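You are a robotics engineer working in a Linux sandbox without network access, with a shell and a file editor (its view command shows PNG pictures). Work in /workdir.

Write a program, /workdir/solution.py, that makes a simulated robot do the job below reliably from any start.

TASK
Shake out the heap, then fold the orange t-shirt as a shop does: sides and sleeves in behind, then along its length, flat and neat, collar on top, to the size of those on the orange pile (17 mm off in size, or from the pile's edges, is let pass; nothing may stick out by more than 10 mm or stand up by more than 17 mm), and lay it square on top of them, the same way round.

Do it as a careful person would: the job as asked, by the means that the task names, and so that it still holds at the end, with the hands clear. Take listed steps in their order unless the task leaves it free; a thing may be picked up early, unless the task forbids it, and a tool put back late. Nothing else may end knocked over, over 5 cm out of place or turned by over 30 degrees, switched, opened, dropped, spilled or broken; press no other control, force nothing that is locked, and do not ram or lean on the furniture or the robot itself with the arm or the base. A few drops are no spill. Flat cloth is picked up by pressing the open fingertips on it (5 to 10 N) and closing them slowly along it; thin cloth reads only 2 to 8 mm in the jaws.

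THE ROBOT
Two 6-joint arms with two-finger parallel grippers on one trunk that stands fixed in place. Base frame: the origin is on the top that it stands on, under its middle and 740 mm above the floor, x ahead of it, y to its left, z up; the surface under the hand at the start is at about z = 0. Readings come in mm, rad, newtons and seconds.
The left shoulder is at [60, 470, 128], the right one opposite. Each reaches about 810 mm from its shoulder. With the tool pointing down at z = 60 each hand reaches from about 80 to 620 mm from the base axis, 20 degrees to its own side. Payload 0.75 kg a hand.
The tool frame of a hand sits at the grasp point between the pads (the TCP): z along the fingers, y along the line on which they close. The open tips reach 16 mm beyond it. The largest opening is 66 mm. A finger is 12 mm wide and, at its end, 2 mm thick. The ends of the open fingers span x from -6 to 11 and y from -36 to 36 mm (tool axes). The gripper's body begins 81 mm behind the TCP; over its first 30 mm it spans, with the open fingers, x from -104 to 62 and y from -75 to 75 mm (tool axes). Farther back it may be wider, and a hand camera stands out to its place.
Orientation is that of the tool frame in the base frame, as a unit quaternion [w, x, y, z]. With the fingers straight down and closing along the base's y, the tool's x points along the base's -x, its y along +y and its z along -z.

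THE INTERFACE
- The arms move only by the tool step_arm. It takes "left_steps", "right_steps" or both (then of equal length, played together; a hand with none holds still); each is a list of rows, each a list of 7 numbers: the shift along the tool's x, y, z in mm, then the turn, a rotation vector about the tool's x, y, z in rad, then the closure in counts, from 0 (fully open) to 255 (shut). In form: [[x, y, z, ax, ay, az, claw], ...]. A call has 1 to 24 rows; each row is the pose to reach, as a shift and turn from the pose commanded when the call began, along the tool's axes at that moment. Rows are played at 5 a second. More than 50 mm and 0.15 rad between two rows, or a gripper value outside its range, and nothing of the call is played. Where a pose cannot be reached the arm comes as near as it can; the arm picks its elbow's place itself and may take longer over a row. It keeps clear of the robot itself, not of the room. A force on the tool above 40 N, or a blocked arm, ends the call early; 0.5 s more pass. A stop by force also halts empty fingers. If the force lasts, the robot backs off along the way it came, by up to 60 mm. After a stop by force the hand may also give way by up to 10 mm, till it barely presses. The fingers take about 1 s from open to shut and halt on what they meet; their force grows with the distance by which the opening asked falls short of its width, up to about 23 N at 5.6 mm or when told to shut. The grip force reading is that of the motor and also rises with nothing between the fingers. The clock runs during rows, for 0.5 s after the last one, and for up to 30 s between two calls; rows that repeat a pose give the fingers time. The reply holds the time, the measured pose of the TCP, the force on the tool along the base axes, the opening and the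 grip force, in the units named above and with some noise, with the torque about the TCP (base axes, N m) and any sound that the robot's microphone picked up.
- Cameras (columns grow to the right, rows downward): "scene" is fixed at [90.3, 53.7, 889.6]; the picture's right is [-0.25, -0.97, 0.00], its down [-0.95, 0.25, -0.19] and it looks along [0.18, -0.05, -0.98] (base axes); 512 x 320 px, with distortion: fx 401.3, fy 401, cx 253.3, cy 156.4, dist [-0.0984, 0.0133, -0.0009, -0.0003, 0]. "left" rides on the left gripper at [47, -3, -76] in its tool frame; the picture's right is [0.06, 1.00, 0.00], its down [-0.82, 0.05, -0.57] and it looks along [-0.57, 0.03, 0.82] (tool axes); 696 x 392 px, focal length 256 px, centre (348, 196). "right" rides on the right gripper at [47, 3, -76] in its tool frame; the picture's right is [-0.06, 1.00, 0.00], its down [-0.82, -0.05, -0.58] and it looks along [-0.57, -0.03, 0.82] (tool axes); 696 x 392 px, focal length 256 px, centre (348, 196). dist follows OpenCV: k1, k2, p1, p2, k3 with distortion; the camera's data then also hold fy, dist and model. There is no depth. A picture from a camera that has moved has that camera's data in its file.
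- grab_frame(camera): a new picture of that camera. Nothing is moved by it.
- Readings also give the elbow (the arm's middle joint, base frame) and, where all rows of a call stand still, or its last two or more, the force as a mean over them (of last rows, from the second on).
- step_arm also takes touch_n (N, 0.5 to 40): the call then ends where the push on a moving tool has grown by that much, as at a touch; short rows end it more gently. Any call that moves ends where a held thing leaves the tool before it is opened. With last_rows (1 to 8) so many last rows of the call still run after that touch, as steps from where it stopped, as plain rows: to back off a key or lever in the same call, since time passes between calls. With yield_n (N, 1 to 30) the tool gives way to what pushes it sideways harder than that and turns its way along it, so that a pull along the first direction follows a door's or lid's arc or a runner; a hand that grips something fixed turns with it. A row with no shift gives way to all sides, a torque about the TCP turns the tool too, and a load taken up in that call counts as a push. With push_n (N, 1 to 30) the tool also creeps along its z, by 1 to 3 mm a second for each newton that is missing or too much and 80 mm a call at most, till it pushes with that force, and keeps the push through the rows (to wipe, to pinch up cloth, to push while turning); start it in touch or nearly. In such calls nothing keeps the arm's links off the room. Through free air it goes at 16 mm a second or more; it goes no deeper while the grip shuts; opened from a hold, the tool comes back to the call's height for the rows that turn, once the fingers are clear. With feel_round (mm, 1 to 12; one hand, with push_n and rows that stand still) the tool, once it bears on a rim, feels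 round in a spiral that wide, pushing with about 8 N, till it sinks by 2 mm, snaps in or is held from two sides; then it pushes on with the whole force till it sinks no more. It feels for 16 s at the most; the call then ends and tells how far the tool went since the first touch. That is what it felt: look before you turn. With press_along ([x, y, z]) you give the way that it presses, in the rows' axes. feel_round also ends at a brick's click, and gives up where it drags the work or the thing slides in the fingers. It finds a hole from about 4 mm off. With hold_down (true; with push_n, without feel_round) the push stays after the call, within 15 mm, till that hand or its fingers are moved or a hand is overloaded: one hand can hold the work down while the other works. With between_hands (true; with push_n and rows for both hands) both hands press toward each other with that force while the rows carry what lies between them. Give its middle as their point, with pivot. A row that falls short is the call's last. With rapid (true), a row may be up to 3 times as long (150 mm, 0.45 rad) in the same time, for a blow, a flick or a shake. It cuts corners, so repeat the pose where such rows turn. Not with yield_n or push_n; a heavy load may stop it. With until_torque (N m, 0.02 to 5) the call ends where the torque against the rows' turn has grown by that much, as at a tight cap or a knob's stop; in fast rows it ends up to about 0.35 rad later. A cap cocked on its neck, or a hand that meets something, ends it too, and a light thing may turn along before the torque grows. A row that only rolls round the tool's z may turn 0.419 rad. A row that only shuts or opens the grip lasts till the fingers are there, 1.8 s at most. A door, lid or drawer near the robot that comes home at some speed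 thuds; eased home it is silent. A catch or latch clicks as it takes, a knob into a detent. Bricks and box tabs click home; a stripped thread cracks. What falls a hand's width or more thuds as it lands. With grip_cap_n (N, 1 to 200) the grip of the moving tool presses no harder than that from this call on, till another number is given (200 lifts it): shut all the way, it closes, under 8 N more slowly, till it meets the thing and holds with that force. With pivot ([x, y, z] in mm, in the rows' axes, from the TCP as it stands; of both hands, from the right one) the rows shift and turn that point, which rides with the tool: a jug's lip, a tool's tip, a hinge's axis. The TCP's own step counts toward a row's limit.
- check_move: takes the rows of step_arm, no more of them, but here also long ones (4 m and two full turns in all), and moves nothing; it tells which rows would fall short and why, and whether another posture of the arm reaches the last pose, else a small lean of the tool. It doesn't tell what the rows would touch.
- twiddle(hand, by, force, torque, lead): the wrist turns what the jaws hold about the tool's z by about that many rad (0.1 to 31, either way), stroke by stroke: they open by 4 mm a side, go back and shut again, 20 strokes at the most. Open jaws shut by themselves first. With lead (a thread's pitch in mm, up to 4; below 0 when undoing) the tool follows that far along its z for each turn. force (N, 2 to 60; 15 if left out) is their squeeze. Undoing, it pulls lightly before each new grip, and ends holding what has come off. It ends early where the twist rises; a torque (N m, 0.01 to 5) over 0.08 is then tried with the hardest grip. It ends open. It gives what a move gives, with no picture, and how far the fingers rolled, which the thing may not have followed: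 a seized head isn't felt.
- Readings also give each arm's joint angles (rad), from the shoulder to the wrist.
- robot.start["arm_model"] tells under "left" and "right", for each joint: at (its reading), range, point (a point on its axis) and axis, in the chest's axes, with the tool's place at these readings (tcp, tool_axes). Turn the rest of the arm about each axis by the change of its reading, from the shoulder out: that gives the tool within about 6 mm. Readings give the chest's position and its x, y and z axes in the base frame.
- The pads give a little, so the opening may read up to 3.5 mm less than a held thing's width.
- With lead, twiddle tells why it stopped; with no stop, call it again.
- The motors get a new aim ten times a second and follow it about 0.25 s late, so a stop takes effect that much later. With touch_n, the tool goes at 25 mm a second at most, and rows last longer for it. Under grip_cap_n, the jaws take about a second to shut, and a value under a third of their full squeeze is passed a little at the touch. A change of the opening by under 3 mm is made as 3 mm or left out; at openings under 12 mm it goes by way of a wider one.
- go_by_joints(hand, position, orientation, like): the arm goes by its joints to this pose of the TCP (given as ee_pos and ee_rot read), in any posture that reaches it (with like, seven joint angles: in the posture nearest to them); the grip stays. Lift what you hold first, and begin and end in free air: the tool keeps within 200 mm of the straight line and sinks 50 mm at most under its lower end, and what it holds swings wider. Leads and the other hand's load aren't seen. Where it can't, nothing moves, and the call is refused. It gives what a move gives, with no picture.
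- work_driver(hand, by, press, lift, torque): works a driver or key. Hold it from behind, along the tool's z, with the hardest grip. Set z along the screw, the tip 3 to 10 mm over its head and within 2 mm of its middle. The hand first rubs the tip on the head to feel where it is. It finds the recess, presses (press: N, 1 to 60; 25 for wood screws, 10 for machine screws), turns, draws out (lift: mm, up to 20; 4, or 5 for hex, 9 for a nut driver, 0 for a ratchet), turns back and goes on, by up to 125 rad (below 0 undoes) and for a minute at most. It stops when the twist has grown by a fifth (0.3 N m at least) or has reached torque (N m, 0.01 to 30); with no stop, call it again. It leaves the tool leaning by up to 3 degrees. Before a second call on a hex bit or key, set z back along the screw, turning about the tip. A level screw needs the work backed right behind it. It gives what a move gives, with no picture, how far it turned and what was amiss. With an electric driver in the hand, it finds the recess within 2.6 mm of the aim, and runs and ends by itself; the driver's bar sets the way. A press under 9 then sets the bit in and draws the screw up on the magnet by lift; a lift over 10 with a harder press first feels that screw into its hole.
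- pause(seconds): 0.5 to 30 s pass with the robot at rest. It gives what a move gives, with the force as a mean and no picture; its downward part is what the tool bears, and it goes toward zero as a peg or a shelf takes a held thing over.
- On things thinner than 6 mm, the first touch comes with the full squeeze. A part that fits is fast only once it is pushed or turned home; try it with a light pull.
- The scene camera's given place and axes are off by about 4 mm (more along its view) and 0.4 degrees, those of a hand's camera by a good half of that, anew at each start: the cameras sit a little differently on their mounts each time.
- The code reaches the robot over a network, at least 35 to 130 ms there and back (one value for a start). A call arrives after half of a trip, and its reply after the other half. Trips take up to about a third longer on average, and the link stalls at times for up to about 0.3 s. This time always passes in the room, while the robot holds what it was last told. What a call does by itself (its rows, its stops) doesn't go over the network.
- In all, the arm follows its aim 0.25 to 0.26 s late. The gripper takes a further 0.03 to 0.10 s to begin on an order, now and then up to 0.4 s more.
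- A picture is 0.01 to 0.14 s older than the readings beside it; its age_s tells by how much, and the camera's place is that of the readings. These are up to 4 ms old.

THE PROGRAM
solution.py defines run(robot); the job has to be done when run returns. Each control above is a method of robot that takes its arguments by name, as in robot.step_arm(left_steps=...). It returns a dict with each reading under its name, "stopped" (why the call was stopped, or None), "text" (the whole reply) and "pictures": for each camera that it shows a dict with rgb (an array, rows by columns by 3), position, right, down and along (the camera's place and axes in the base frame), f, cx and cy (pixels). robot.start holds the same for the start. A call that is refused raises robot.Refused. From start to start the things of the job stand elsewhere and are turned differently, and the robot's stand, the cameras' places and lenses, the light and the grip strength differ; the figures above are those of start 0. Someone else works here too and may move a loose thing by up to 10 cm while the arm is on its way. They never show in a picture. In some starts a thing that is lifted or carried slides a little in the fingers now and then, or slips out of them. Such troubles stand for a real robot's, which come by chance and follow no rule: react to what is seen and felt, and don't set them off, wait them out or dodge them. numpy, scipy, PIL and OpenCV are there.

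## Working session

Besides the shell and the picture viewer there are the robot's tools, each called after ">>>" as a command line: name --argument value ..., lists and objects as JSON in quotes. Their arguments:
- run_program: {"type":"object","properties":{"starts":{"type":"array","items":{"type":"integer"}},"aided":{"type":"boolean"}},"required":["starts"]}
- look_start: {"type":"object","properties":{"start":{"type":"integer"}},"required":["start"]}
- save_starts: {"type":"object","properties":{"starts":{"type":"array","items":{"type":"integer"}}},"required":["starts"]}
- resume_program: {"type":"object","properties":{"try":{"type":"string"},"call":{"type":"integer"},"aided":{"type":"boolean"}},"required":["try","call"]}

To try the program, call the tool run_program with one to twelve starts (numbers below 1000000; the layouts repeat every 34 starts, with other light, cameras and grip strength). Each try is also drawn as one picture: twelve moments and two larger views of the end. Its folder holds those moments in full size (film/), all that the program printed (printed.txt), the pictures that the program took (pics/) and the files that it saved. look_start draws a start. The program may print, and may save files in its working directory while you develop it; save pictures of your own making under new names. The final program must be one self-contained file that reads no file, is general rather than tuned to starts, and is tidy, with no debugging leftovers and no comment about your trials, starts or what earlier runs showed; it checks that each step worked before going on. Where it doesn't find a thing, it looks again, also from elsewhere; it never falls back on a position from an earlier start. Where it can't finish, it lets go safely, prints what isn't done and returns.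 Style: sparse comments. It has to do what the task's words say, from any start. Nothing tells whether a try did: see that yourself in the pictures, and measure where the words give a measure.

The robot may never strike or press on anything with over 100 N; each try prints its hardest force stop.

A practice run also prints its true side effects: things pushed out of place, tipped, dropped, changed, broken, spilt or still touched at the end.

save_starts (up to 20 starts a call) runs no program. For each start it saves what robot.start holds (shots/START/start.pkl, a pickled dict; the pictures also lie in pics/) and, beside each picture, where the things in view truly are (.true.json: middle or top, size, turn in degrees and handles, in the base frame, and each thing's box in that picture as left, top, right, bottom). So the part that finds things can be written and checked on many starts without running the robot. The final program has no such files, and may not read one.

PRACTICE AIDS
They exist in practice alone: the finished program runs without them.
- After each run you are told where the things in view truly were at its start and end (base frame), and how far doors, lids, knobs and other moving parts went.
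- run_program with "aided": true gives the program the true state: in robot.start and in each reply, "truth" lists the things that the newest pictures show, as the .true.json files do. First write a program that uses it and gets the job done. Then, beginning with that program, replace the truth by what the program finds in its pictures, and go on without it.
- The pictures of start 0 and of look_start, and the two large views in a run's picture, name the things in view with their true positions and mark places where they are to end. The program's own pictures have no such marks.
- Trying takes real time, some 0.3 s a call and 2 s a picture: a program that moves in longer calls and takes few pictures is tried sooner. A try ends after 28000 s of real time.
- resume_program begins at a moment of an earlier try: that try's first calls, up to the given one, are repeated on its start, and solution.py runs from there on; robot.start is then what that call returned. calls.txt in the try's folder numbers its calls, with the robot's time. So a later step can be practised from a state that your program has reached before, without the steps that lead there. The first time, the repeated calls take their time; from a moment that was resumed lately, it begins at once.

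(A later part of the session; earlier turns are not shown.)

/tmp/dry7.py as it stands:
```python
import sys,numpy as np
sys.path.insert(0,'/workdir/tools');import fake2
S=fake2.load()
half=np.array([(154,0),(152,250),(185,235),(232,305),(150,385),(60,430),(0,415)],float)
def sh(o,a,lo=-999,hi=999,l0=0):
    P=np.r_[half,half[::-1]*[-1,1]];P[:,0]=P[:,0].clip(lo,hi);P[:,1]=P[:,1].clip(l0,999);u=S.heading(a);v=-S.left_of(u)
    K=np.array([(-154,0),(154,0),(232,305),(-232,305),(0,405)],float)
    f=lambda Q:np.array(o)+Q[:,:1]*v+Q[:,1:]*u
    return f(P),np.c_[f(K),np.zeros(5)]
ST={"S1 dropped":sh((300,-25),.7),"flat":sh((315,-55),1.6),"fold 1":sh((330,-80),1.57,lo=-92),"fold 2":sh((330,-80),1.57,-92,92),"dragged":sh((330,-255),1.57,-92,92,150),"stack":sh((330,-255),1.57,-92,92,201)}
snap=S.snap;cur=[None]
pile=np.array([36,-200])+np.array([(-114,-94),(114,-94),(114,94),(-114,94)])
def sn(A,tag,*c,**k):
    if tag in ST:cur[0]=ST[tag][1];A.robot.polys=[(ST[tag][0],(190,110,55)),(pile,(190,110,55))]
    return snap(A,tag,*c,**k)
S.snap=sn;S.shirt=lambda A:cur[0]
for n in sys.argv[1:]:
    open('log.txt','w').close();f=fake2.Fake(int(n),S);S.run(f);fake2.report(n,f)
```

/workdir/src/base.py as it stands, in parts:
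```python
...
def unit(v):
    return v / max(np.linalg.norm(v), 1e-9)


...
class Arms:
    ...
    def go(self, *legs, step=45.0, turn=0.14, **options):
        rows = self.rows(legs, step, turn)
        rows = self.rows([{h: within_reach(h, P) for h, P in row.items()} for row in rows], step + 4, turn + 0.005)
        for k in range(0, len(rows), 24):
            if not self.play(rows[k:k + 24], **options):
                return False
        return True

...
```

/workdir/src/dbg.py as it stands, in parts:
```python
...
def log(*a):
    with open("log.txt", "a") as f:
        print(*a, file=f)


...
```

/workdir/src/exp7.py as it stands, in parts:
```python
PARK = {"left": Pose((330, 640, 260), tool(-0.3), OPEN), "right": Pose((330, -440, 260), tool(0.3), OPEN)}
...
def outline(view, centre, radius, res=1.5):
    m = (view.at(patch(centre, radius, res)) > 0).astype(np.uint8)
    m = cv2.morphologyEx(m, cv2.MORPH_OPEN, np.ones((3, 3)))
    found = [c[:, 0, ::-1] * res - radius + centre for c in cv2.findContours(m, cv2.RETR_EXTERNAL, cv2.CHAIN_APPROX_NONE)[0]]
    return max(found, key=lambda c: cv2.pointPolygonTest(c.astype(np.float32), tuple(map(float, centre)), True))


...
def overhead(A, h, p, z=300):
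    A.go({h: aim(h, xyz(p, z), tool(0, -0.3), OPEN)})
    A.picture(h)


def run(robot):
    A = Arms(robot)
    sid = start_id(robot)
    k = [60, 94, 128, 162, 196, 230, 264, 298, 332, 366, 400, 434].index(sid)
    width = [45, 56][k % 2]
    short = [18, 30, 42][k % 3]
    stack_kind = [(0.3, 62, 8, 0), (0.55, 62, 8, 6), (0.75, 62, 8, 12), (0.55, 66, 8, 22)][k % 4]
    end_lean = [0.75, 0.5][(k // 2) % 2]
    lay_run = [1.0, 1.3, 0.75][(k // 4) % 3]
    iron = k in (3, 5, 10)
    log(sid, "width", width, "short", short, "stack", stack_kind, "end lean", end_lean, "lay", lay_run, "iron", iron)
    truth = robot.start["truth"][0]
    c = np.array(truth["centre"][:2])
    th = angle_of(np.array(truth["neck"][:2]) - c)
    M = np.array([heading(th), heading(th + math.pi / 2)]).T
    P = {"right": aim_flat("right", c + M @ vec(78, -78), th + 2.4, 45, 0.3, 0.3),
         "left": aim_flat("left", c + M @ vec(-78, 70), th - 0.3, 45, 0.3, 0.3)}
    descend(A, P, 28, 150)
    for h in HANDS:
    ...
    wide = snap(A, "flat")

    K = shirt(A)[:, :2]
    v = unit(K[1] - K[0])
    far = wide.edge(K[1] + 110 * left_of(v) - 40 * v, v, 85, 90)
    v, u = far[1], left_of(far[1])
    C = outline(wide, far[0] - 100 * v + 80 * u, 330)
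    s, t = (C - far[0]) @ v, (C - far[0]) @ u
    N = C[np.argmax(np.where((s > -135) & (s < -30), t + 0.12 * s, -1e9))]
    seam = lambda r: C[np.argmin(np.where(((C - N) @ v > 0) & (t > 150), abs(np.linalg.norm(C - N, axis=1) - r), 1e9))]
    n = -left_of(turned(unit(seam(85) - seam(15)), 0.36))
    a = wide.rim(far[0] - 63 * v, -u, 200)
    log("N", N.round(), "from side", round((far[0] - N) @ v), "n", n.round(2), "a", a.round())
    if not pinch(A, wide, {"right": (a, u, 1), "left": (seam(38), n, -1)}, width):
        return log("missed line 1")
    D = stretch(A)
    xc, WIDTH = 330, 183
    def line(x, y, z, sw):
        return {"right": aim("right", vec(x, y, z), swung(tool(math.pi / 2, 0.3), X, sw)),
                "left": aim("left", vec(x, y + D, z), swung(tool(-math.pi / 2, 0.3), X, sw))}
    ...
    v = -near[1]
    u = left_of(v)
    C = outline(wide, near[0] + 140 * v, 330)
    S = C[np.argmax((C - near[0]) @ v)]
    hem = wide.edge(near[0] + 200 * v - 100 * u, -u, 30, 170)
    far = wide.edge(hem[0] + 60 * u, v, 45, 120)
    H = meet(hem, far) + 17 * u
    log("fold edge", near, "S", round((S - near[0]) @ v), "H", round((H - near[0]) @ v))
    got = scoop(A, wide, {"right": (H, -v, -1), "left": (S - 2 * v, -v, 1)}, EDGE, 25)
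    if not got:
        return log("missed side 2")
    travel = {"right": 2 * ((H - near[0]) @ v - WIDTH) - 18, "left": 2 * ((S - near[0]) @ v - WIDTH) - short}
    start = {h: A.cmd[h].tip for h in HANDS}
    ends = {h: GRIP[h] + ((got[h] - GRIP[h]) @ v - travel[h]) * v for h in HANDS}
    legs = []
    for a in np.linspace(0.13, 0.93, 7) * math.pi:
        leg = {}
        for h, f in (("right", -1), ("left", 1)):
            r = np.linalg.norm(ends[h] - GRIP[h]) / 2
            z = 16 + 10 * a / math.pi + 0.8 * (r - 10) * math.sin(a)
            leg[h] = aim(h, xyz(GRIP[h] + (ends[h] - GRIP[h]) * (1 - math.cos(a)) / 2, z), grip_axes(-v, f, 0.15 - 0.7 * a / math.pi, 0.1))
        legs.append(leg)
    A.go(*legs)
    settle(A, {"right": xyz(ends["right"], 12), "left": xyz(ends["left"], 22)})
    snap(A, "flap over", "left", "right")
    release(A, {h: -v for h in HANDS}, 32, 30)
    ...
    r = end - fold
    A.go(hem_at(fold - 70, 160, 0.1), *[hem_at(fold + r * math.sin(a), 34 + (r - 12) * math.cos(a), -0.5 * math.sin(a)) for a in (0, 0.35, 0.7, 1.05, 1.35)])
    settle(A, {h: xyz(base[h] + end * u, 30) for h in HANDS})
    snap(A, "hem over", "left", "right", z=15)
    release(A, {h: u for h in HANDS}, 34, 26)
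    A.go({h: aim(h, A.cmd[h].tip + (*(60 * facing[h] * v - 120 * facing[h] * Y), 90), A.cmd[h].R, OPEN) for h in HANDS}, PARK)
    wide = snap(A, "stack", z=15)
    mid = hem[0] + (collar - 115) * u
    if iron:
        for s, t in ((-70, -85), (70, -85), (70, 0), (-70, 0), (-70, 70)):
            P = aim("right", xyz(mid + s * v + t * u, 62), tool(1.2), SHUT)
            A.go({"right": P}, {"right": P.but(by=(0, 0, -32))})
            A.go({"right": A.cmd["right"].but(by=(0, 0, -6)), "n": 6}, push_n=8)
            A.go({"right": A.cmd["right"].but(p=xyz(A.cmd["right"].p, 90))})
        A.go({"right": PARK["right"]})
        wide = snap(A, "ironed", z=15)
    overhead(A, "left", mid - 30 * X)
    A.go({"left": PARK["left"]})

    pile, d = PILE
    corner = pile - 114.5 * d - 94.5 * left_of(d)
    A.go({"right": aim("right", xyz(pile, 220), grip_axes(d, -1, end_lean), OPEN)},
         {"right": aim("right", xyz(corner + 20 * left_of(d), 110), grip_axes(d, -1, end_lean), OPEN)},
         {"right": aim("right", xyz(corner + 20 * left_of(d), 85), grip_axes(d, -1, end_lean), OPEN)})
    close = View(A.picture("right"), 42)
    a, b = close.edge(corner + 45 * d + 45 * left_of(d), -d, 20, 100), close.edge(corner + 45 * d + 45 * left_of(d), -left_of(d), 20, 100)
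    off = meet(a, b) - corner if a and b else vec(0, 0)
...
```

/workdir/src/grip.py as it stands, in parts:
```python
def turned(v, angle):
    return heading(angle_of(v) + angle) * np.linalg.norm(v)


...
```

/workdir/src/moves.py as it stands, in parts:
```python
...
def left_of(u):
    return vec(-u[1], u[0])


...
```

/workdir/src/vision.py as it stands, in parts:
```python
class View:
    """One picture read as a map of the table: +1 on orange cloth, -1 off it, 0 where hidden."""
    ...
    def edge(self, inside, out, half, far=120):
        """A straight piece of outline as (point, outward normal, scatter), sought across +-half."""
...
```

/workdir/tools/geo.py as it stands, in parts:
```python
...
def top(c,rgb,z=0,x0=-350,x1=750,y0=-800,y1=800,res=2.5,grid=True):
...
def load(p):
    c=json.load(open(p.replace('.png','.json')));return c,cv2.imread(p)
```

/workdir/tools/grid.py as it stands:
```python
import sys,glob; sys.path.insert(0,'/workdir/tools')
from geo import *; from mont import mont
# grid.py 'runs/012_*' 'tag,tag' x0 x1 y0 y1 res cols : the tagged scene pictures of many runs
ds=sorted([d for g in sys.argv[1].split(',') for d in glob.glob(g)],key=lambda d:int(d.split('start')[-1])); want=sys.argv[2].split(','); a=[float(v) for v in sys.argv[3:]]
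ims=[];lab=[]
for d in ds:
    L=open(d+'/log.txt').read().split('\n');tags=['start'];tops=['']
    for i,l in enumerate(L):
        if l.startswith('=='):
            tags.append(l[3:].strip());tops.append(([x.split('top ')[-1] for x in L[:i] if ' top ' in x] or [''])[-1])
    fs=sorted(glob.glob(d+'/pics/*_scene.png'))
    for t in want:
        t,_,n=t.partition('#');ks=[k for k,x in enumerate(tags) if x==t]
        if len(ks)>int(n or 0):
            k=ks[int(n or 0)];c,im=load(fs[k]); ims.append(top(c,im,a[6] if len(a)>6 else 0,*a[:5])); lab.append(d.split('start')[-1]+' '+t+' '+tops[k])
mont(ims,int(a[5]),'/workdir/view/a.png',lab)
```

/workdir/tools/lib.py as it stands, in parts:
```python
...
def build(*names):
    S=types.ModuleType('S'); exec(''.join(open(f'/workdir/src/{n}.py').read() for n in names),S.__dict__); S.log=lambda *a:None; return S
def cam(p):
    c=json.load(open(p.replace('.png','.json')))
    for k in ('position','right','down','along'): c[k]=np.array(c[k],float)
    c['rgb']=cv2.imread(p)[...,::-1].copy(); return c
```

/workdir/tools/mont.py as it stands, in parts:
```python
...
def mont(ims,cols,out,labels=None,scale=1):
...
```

```bash
cd /workdir; python - <<'E'
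s=open('src/exp7.py').read()
s=s.replace('{"right": (H, -v, -1), "left": (S - 2 * v, -v, 1)}','{"right": (H, -v, 1), "left": (S - 2 * v, -v, -1)}')
s=s.replace('for h, f in (("right", -1), ("left", 1)):','for h, f in (("right", 1), ("left", -1)):')
a=s.index('    if iron:');b=s.index('    overhead(A, "left", mid')
s=s[:a]+s[b:]
s=s.replace('''    overhead(A, "left", mid - 30 * X)
    A.go({"left": PARK["left"]})
''','''    if k % 2:
        overhead(A, "left", mid - 30 * X)
        A.go({"left": PARK["left"]})
''')
s=s.replace('''    iron = k in (3, 5, 10)\n''','').replace(', "iron", iron','')
open('src/exp7.py','w').write(s)
E
cat src/base.py src/dbg.py src/ids.py src/moves.py src/vision.py src/grip.py src/exp7.py > solution.py
python /tmp/dry7.py 60 94 128 162 196 230 264 298 332 366 400 434; grep -v truth /tmp/fk/log.txt | cut -c1-200 | sed -n 50,66p
```

```text
60 152 []
94 158 []
128 151 []
162 158 []
196 152 []
230 158 []
264 151 []
298 157 []
332 151 []
366 158 []
400 151 []
434 157 []
[t=71.4 r=27] 7r  | l [238,401,122] e[0,0,3] op 33.9 F[0,0,4] | r [237,-125,123] e[0,0,3] op 33.9 F[0,0,4]
[t=74.2 r=27] 11r  | l [330,640,260] e[0,0,3] op 66.0 F[0,0,4] | r [330,-440,260] e[0,0,3] op 66.0 F[0,0,4]
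== fold 1
fold edge (array([236.5, 120. ]), array([-1.,  0.]), np.float64(1.0)) S 323 H 248
[t=77.7 r=27] 14r  | l [550,225,43] e[0,0,3] op 44.0 F[0,0,4] | r [475,-69,42] e[0,0,3] op 44.0 F[0,0,4]
    resync right 0
    resync left 0
    align right [2. 2.] rim 1.5
    align left [0. 2.] rim -2.1
[t=81.9 r=27] 17r {'push_n': 5} | l [552,229,29] e[-3,-5,-13] op 3 F[0,0,10] | r [477,-70,28] e[-3,7,-13] op 3 F[0,0,10]
[t=82.7 r=27] 1r  | l [549,225,41] e[0,0,3] op 3 F[0,0,4] | r [474,-63,40] e[0,0,3] op 3 F[0,0,4]
SCOOP right (0.15, 44, 10, 0) op 3 in 13 side -4
SCOOP left (0.15, 44, 10, 0) op 3 in 13 side 3
[t=85.8 r=27] 11r  | l [317,223,57] e[0,0,3] op 3 F[0,0,4] | r [367,-60,46] e[0,0,3] op 3 F[0,0,4]
[t=86.8 r=27] 2r  | l [314,223,33] e[0,0,3] op 3 F[0,0,4] | r [366,-60,23] e[0,0,3] op 3 F[0,0,4]
== flap over
[t=89.1 r=28] 7r  | l [271,223,136] e[0,0,3] op 32.1 F[0,0,4] | r [323,-60,126] e[0,0,3] op 32.1 F[0,0,4]
```

```bash
cd /workdir; cat tools/lib.py tools/mont.py tools/geo.py; cat > /tmp/tn.py <<'E'
import sys,glob,json;sys.path.insert(0,'/workdir/tools')
import lib,numpy as np,cv2,geo
from mont import mont
S=lib.build('base','moves','vision','grip','exp7')
ims=[];lab=[]
for d in sorted(glob.glob('/workdir/runs/012_*')):
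    tags=['start']+[l[3:].strip() for l in open(d+'/log.txt') if l.startswith('==')]
    f=sorted(glob.glob(d+'/pics/*_scene.png'))[tags.index('flat')]
    wide=S.View(lib.cam(f))
    far=wide.edge(np.array([410,60.]),S.X,85,120)
    v,u=far[1],S.left_of(far[1])
    C=S.outline(wide,far[0]-100*v+80*u,330)
    s,t=(C-far[0])@v,(C-far[0])@u
    N=C[np.argmax(np.where((s>-135)&(s<-30),t+.12*s,-1e9))]
    seam=lambda r:C[np.argmin(np.where(((C-N)@v>0)&(t>150),abs(np.linalg.norm(C-N,axis=1)-r),1e9))]
    n=-S.left_of(S.turned(S.unit(seam(85)-seam(15)),.36))
    c,im=geo.load(f);T=geo.top(c,im,0,250,600,150,450,1.0)
    px=lambda p:(int(450-p[1]),int(600-p[0]))
    cv2.circle(T,px(N),3,(255,0,0),-1);q=seam(38)+15*n
    cv2.line(T,px(q+22*S.left_of(n)),px(q-22*S.left_of(n)),(255,255,255),1)
    ims.append(T);lab.append(d[-3:])
mont(ims,6,'/workdir/view/a.png',lab)
E
python /tmp/tn.py
```

```text
import sys,glob,json,numpy as np,cv2,types
sys.path.insert(0,'/workdir/tools')
from mont import mont
def build(*names):
    S=types.ModuleType('S'); exec(''.join(open(f'/workdir/src/{n}.py').read() for n in names),S.__dict__); S.log=lambda *a:None; return S
def cam(p):
    c=json.load(open(p.replace('.png','.json')))
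    for k in ('position','right','down','along'): c[k]=np.array(c[k],float)
    c['rgb']=cv2.imread(p)[...,::-1].copy(); return c
import cv2,numpy as np,sys
def mont(ims,cols,out,labels=None,scale=1):
    ims=[cv2.resize(i,None,fx=scale,fy=scale,interpolation=cv2.INTER_AREA if scale<1 else cv2.INTER_CUBIC) if scale!=1 else i.copy() for i in ims]
    h=max(i.shape[0] for i in ims);w=max(i.shape[1] for i in ims)
    rows=(len(ims)+cols-1)//cols
    M=np.zeros((rows*h,cols*w,3),np.uint8)
    for k,i in enumerate(ims):
        if labels: cv2.putText(i,str(labels[k]),(4,14),0,0.45,(0,255,255),1,cv2.LINE_AA)
        M[k//cols*h:k//cols*h+i.shape[0],k%cols*w:k%cols*w+i.shape[1]]=i
    cv2.imwrite(out,M)
if __name__=='__main__':
    out=sys.argv[1];cols=int(sys.argv[2]);sc=float(sys.argv[3]);fs=sys.argv[4:]
    mont([cv2.imread(f) for f in fs],cols,out,['/'.join(f.split('/')[-3:]).replace('pics/','') for f in fs],sc)
import numpy as np,cv2,json,pickle
def project(c,P):
    P=np.asarray(P,float)-np.asarray(c['position'])
    x=P@np.asarray(c['right']);y=P@np.asarray(c['down']);z=P@np.asarray(c['along'])
    z=np.where(z<1,np.nan,z)
    x=x/z;y=y/z
    if 'dist' in c and c['dist'] is not None:
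        k1,k2,p1,p2,k3=c['dist'];r2=x*x+y*y
        g=1+k1*r2+k2*r2*r2+k3*r2**3
        g=np.where(r2>1.8,np.nan,g)
        x,y=x*g+2*p1*x*y+p2*(r2+2*x*x),y*g+p1*(r2+2*y*y)+2*p2*x*y
    return np.stack([c['f']*x+c['cx'],c.get('fy',c['f'])*y+c['cy']],-1)
def top(c,rgb,z=0,x0=-350,x1=750,y0=-800,y1=800,res=2.5,grid=True):
    xs=np.arange(x1,x0,-res);ys=np.arange(y1,y0,-res)
    X,Y=np.meshgrid(xs,ys,indexing='ij')
    uv=np.nan_to_num(project(c,np.stack([X,Y,np.full_like(X,z)],-1)),nan=-99).astype(np.float32)
    im=cv2.remap(rgb,uv[...,0],uv[...,1],cv2.INTER_CUBIC)
    if grid:
        for x in range(int(np.ceil(x0/100))*100,int(x1),100):
            for y in range(int(np.ceil(y0/100))*100,int(y1),100):
                cv2.circle(im,(int((y1-y)/res),int((x1-x)/res)),2 if x==0 or y==0 else 1,(0,255,0),-1)
    return im
def load(p):
    c=json.load(open(p.replace('.png','.json')));return c,cv2.imread(p)
```

View /workdir/view/a.png

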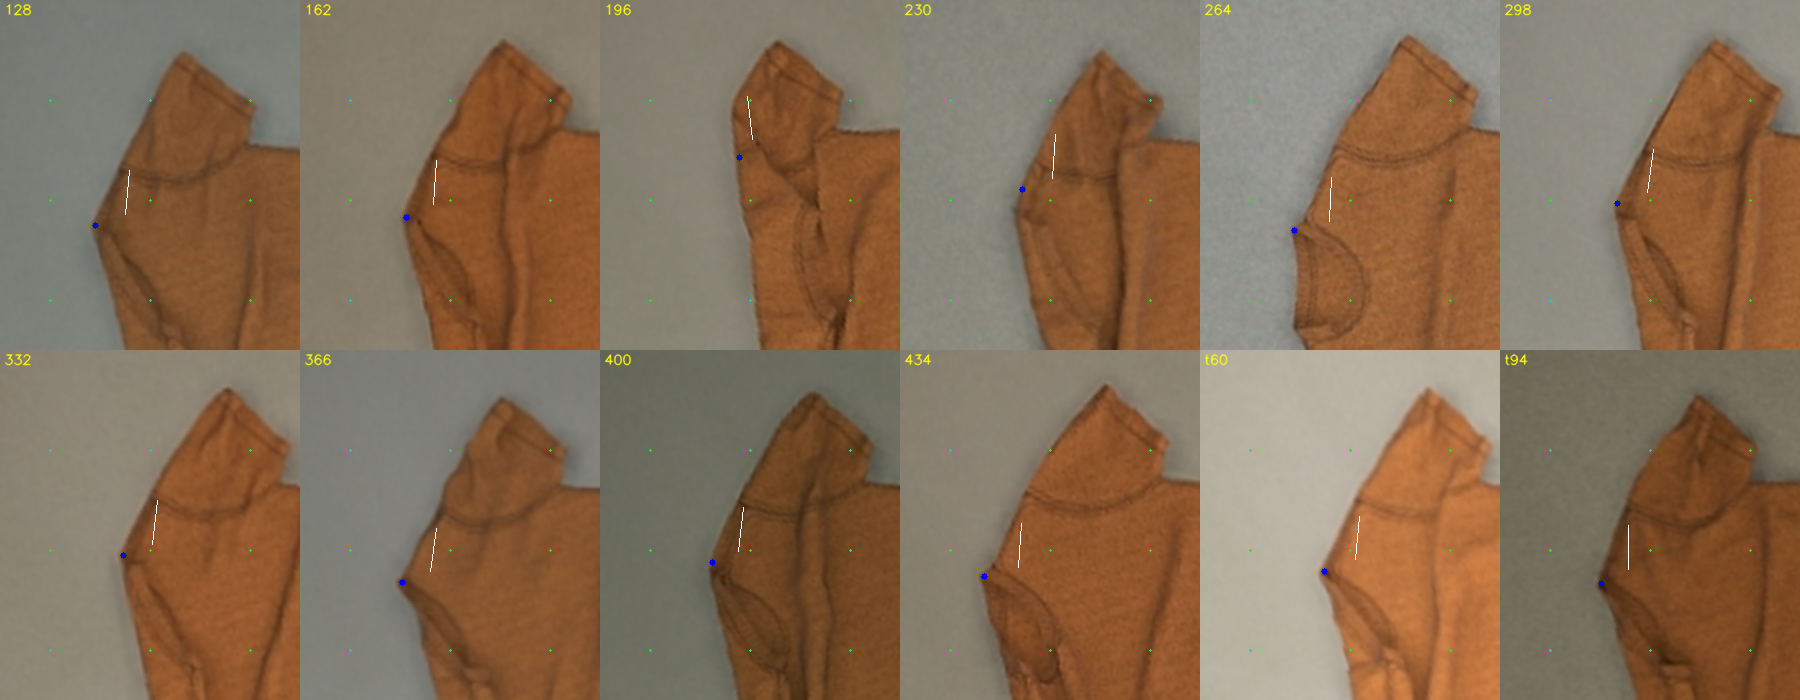

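```bash
cd /workdir; sed -i 's/t + 0.12 \* s/t + 0.02 * s/' src/exp7.py; cat src/base.py src/dbg.py src/ids.py src/moves.py src/vision.py src/grip.py src/exp7.py > solution.py; python /tmp/dry7.py 60
```

```text
60 152 []
```

>>> run_program --starts '[60,94,128,162,196,230,264,298,332,366,400,434]' --aided true

```text
start 60: the program ran to its end; ended at 150 s after 103 calls; force stops 0; side effects: none; picture: runs/013_start60/film.png
truly, at the start (base frame, mm): orange t-shirt middle [283.0, 175.0, 32.0], its own corners (two of the hem, then the upper outer ends) [[205.0, 194.0, 1.0], [277.0, 180.0, 1.0], [301.0, 65.0, 1.0], [252.0, 265.0, 1.0]], the middle of its top edge [356.0, 129.0, 5.0], 21% lying open
truly, at the end (base frame, mm): orange t-shirt middle [15.0, -206.0, 66.0], its own corners (two of the hem, then the upper outer ends) [[136.0, -141.0, 73.0], [92.0, -305.0, 52.0], [53.0, -158.0, 78.0], [5.0, -233.0, 69.0]], the middle of its top edge [115.0, -225.0, 51.0], 27% lying open; folded orange t-shirt middle [33.0, -202.0, 39.0], turned -96.0 degrees; folded orange t-shirt middle [45.0, -201.0, 18.0], turned -97.0 degrees

start 94: the program ran to its end; ended at 163 s after 105 calls; force stops 0; side effects: none; picture: runs/013_start94/film.png
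truly, at the start (base frame, mm): orange t-shirt middle [283.0, 175.0, 32.0], its own corners (two of the hem, then the upper outer ends) [[205.0, 194.0, 1.0], [277.0, 180.0, 1.0], [301.0, 65.0, 1.0], [252.0, 265.0, 1.0]], the middle of its top edge [356.0, 129.0, 5.0], 21% lying open
truly, at the end (base frame, mm): orange t-shirt middle [16.0, -201.0, 67.0], its own corners (two of the hem, then the upper outer ends) [[132.0, -118.0, 50.0], [91.0, -256.0, 51.0], [57.0, -150.0, 84.0], [19.0, -245.0, 63.0]], the middle of its top edge [119.0, -228.0, 51.0], 26% lying open; folded orange t-shirt middle [34.0, -201.0, 39.0], turned -95.0 degrees; folded orange t-shirt middle [46.0, -201.0, 18.0], turned -97.0 degrees

start 128: the program ran to its end; ended at 152 s after 102 calls; force stops 0; side effects: none; picture: runs/013_start128/film.png
truly, at the start (base frame, mm): orange t-shirt middle [283.0, 175.0, 32.0], its own corners (two of the hem, then the upper outer ends) [[205.0, 194.0, 1.0], [277.0, 180.0, 1.0], [301.0, 65.0, 1.0], [252.0, 265.0, 1.0]], the middle of its top edge [356.0, 129.0, 5.0], 21% lying open
truly, at the end (base frame, mm): orange t-shirt middle [32.0, -206.0, 70.0], its own corners (two of the hem, then the upper outer ends) [[130.0, -180.0, 55.0], [109.0, -264.0, 51.0], [80.0, -179.0, 92.0], [102.0, -169.0, 84.0]], the middle of its top edge [102.0, -219.0, 53.0], 25% lying open; folded orange t-shirt middle [31.0, -205.0, 39.0], turned -97.0 degrees; folded orange t-shirt middle [46.0, -201.0, 18.0], turned -97.0 degrees

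start 162: the program ran to its end; ended at 159 s after 105 calls; force stops 0; side effects: none; picture: runs/013_start162/film.png
truly, at the start (base frame, mm): orange t-shirt middle [283.0, 175.0, 32.0], its own corners (two of the hem, then the upper outer ends) [[205.0, 194.0, 1.0], [277.0, 180.0, 1.0], [301.0, 65.0, 1.0], [252.0, 265.0, 1.0]], the middle of its top edge [356.0, 129.0, 5.0], 21% lying open
truly, at the end (base frame, mm): orange t-shirt middle [64.0, -188.0, 67.0], its own corners (two of the hem, then the upper outer ends) [[121.0, -157.0, 51.0], [88.0, -222.0, 54.0], [80.0, -195.0, 86.0], [175.0, -141.0, 28.0]], the middle of its top edge [150.0, -214.0, 30.0], 27% lying open; folded orange t-shirt middle [32.0, -204.0, 39.0], turned -96.0 degrees; folded orange t-shirt middle [46.0, -201.0, 18.0], turned -97.0 degrees

start 196: the program ran to its end; ended at 157 s after 102 calls; force stops 0; side effects: none; picture: runs/013_start196/film.png
truly, at the start (base frame, mm): orange t-shirt middle [283.0, 175.0, 32.0], its own corners (two of the hem, then the upper outer ends) [[205.0, 194.0, 1.0], [277.0, 180.0, 1.0], [301.0, 65.0, 1.0], [252.0, 265.0, 1.0]], the middle of its top edge [356.0, 129.0, 5.0], 21% lying open
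truly, at the end (base frame, mm): orange t-shirt middle [13.0, -203.0, 67.0], its own corners (two of the hem, then the upper outer ends) [[128.0, -157.0, 51.0], [73.0, -265.0, 60.0], [56.0, -154.0, 79.0], [25.0, -260.0, 72.0]], the middle of its top edge [131.0, -214.0, 51.0], 26% lying open; folded orange t-shirt middle [29.0, -208.0, 39.0], turned -100.0 degrees; folded orange t-shirt middle [45.0, -202.0, 18.0], turned -97.0 degrees

start 230: the program ran to its end; ended at 156 s after 106 calls; force stops 0; side effects: none; picture: runs/013_start230/film.png
truly, at the start (base frame, mm): orange t-shirt middle [283.0, 175.0, 32.0], its own corners (two of the hem, then the upper outer ends) [[205.0, 194.0, 1.0], [277.0, 180.0, 1.0], [301.0, 65.0, 1.0], [252.0, 265.0, 1.0]], the middle of its top edge [356.0, 129.0, 5.0], 21% lying open
truly, at the end (base frame, mm): orange t-shirt middle [13.0, -208.0, 66.0], its own corners (two of the hem, then the upper outer ends) [[125.0, -172.0, 51.0], [110.0, -280.0, 57.0], [32.0, -150.0, 76.0], [3.0, -224.0, 63.0]], the middle of its top edge [105.0, -244.0, 51.0], 27% lying open; folded orange t-shirt middle [29.0, -208.0, 39.0], turned -98.0 degrees; folded orange t-shirt middle [45.0, -201.0, 18.0], turned -97.0 degrees

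start 264: the program ran to its end; ended at 147 s after 103 calls; force stops 0; side effects: none; picture: runs/013_start264/film.png
truly, at the start (base frame, mm): orange t-shirt middle [283.0, 175.0, 32.0], its own corners (two of the hem, then the upper outer ends) [[205.0, 194.0, 1.0], [277.0, 180.0, 1.0], [301.0, 65.0, 1.0], [252.0, 265.0, 1.0]], the middle of its top edge [356.0, 129.0, 5.0], 21% lying open
truly, at the end (base frame, mm): orange t-shirt middle [46.0, -195.0, 68.0], its own corners (two of the hem, then the upper outer ends) [[157.0, -136.0, 27.0], [110.0, -249.0, 51.0], [97.0, -170.0, 90.0], [38.0, -199.0, 58.0]], the middle of its top edge [146.0, -211.0, 49.0], 26% lying open; folded orange t-shirt middle [31.0, -205.0, 39.0], turned -98.0 degrees; folded orange t-shirt middle [45.0, -201.0, 18.0], turned -97.0 degrees

start 298: the program ran to its end; ended at 159 s after 105 calls; force stops 0; side effects: none; picture: runs/013_start298/film.png
truly, at the start (base frame, mm): orange t-shirt middle [283.0, 175.0, 32.0], its own corners (two of the hem, then the upper outer ends) [[205.0, 194.0, 1.0], [277.0, 180.0, 1.0], [301.0, 65.0, 1.0], [252.0, 265.0, 1.0]], the middle of its top edge [356.0, 129.0, 5.0], 21% lying open
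truly, at the end (base frame, mm): orange t-shirt middle [69.0, -203.0, 68.0], its own corners (two of the hem, then the upper outer ends) [[163.0, -135.0, 17.0], [139.0, -265.0, 49.0], [98.0, -200.0, 92.0], [175.0, -183.0, 34.0]], the middle of its top edge [149.0, -217.0, 32.0], 24% lying open; folded orange t-shirt middle [30.0, -206.0, 39.0], turned -98.0 degrees; folded orange t-shirt middle [45.0, -201.0, 18.0], turned -97.0 degrees

start 332: the program ran to its end; ended at 151 s after 103 calls; force stops 0; side effects: none; picture: runs/013_start332/film.png
truly, at the start (base frame, mm): orange t-shirt middle [283.0, 175.0, 32.0], its own corners (two of the hem, then the upper outer ends) [[205.0, 194.0, 1.0], [277.0, 180.0, 1.0], [301.0, 65.0, 1.0], [252.0, 265.0, 1.0]], the middle of its top edge [356.0, 129.0, 5.0], 21% lying open
truly, at the end (base frame, mm): orange t-shirt middle [8.0, -196.0, 69.0], its own corners (two of the hem, then the upper outer ends) [[116.0, -142.0, 59.0], [85.0, -257.0, 55.0], [48.0, -151.0, 95.0], [15.0, -222.0, 57.0]], the middle of its top edge [102.0, -212.0, 60.0], 26% lying open; folded orange t-shirt middle [32.0, -204.0, 39.0], turned -97.0 degrees; folded orange t-shirt middle [45.0, -201.0, 18.0], turned -97.0 degrees

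start 366: the program ran to its end; ended at 159 s after 105 calls; force stops 0; side effects: none; picture: runs/013_start366/film.png
truly, at the start (base frame, mm): orange t-shirt middle [283.0, 175.0, 32.0], its own corners (two of the hem, then the upper outer ends) [[205.0, 194.0, 1.0], [277.0, 180.0, 1.0], [301.0, 65.0, 1.0], [252.0, 265.0, 1.0]], the middle of its top edge [356.0, 129.0, 5.0], 21% lying open
truly, at the end (base frame, mm): orange t-shirt middle [22.0, -194.0, 68.0], its own corners (two of the hem, then the upper outer ends) [[134.0, -136.0, 51.0], [103.0, -258.0, 60.0], [49.0, -155.0, 93.0], [30.0, -209.0, 55.0]], the middle of its top edge [110.0, -210.0, 51.0], 26% lying open; folded orange t-shirt middle [34.0, -202.0, 39.0], turned -95.0 degrees; folded orange t-shirt middle [46.0, -201.0, 18.0], turned -97.0 degrees

start 400: the program ran to its end; ended at 153 s after 102 calls; force stops 0; side effects: none; picture: runs/013_start400/film.png
truly, at the start (base frame, mm): orange t-shirt middle [283.0, 175.0, 32.0], its own corners (two of the hem, then the upper outer ends) [[205.0, 194.0, 1.0], [277.0, 180.0, 1.0], [301.0, 65.0, 1.0], [252.0, 265.0, 1.0]], the middle of its top edge [356.0, 129.0, 5.0], 21% lying open
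truly, at the end (base frame, mm): orange t-shirt middle [28.0, -204.0, 71.0], its own corners (two of the hem, then the upper outer ends) [[125.0, -156.0, 59.0], [94.0, -281.0, 55.0], [80.0, -173.0, 96.0], [31.0, -240.0, 69.0]], the middle of its top edge [95.0, -214.0, 51.0], 23% lying open; folded orange t-shirt middle [31.0, -204.0, 39.0], turned -97.0 degrees; folded orange t-shirt middle [46.0, -201.0, 18.0], turned -97.0 degrees

start 434: the program ran to its end; ended at 159 s after 106 calls; force stops 0; side effects: none; picture: runs/013_start434/film.png
truly, at the start (base frame, mm): orange t-shirt middle [283.0, 175.0, 32.0], its own corners (two of the hem, then the upper outer ends) [[205.0, 194.0, 1.0], [277.0, 180.0, 1.0], [301.0, 65.0, 1.0], [252.0, 265.0, 1.0]], the middle of its top edge [356.0, 129.0, 5.0], 21% lying open
truly, at the end (base frame, mm): orange t-shirt middle [52.0, -205.0, 70.0], its own corners (two of the hem, then the upper outer ends) [[135.0, -183.0, 51.0], [125.0, -279.0, 53.0], [131.0, -212.0, 62.0], [0.0, -240.0, 58.0]], the middle of its top edge [161.0, -215.0, 51.0], 23% lying open; folded orange t-shirt middle [29.0, -207.0, 39.0], turned -98.0 degrees
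```

```bash
cd /workdir; python tools/grid.py 'runs/013_*' 'flat,fold 1,fold 2' 100 620 -150 450 2.0 6; cp view/a.png view/b.png; python tools/grid.py 'runs/013_*' 'stack' 180 480 -130 230 1.2 6 15;  cp view/a.png view/c.png; python tools/grid.py 'runs/013_*' 'end' -150 220 -380 -20 1.2 6 60; head -qn1 runs/013_start{60,94,128,162,196,230,264,298,332,366,400,434}/log.txt
```

```text
60 width 45 short 18 stack (0.3, 62, 8, 0) end lean 0.75 lay 1.0
94 width 56 short 30 stack (0.55, 62, 8, 6) end lean 0.75 lay 1.0
128 width 45 short 42 stack (0.75, 62, 8, 12) end lean 0.5 lay 1.0
162 width 56 short 18 stack (0.55, 66, 8, 22) end lean 0.5 lay 1.0
196 width 45 short 30 stack (0.3, 62, 8, 0) end lean 0.75 lay 1.3
230 width 56 short 42 stack (0.55, 62, 8, 6) end lean 0.75 lay 1.3
264 width 45 short 18 stack (0.75, 62, 8, 12) end lean 0.5 lay 1.3
298 width 56 short 30 stack (0.55, 66, 8, 22) end lean 0.5 lay 1.3
332 width 45 short 42 stack (0.3, 62, 8, 0) end lean 0.75 lay 0.75
366 width 56 short 18 stack (0.55, 62, 8, 6) end lean 0.75 lay 0.75
400 width 45 short 30 stack (0.75, 62, 8, 12) end lean 0.5 lay 0.75
434 width 56 short 42 stack (0.55, 66, 8, 22) end lean 0.5 lay 0.75
```

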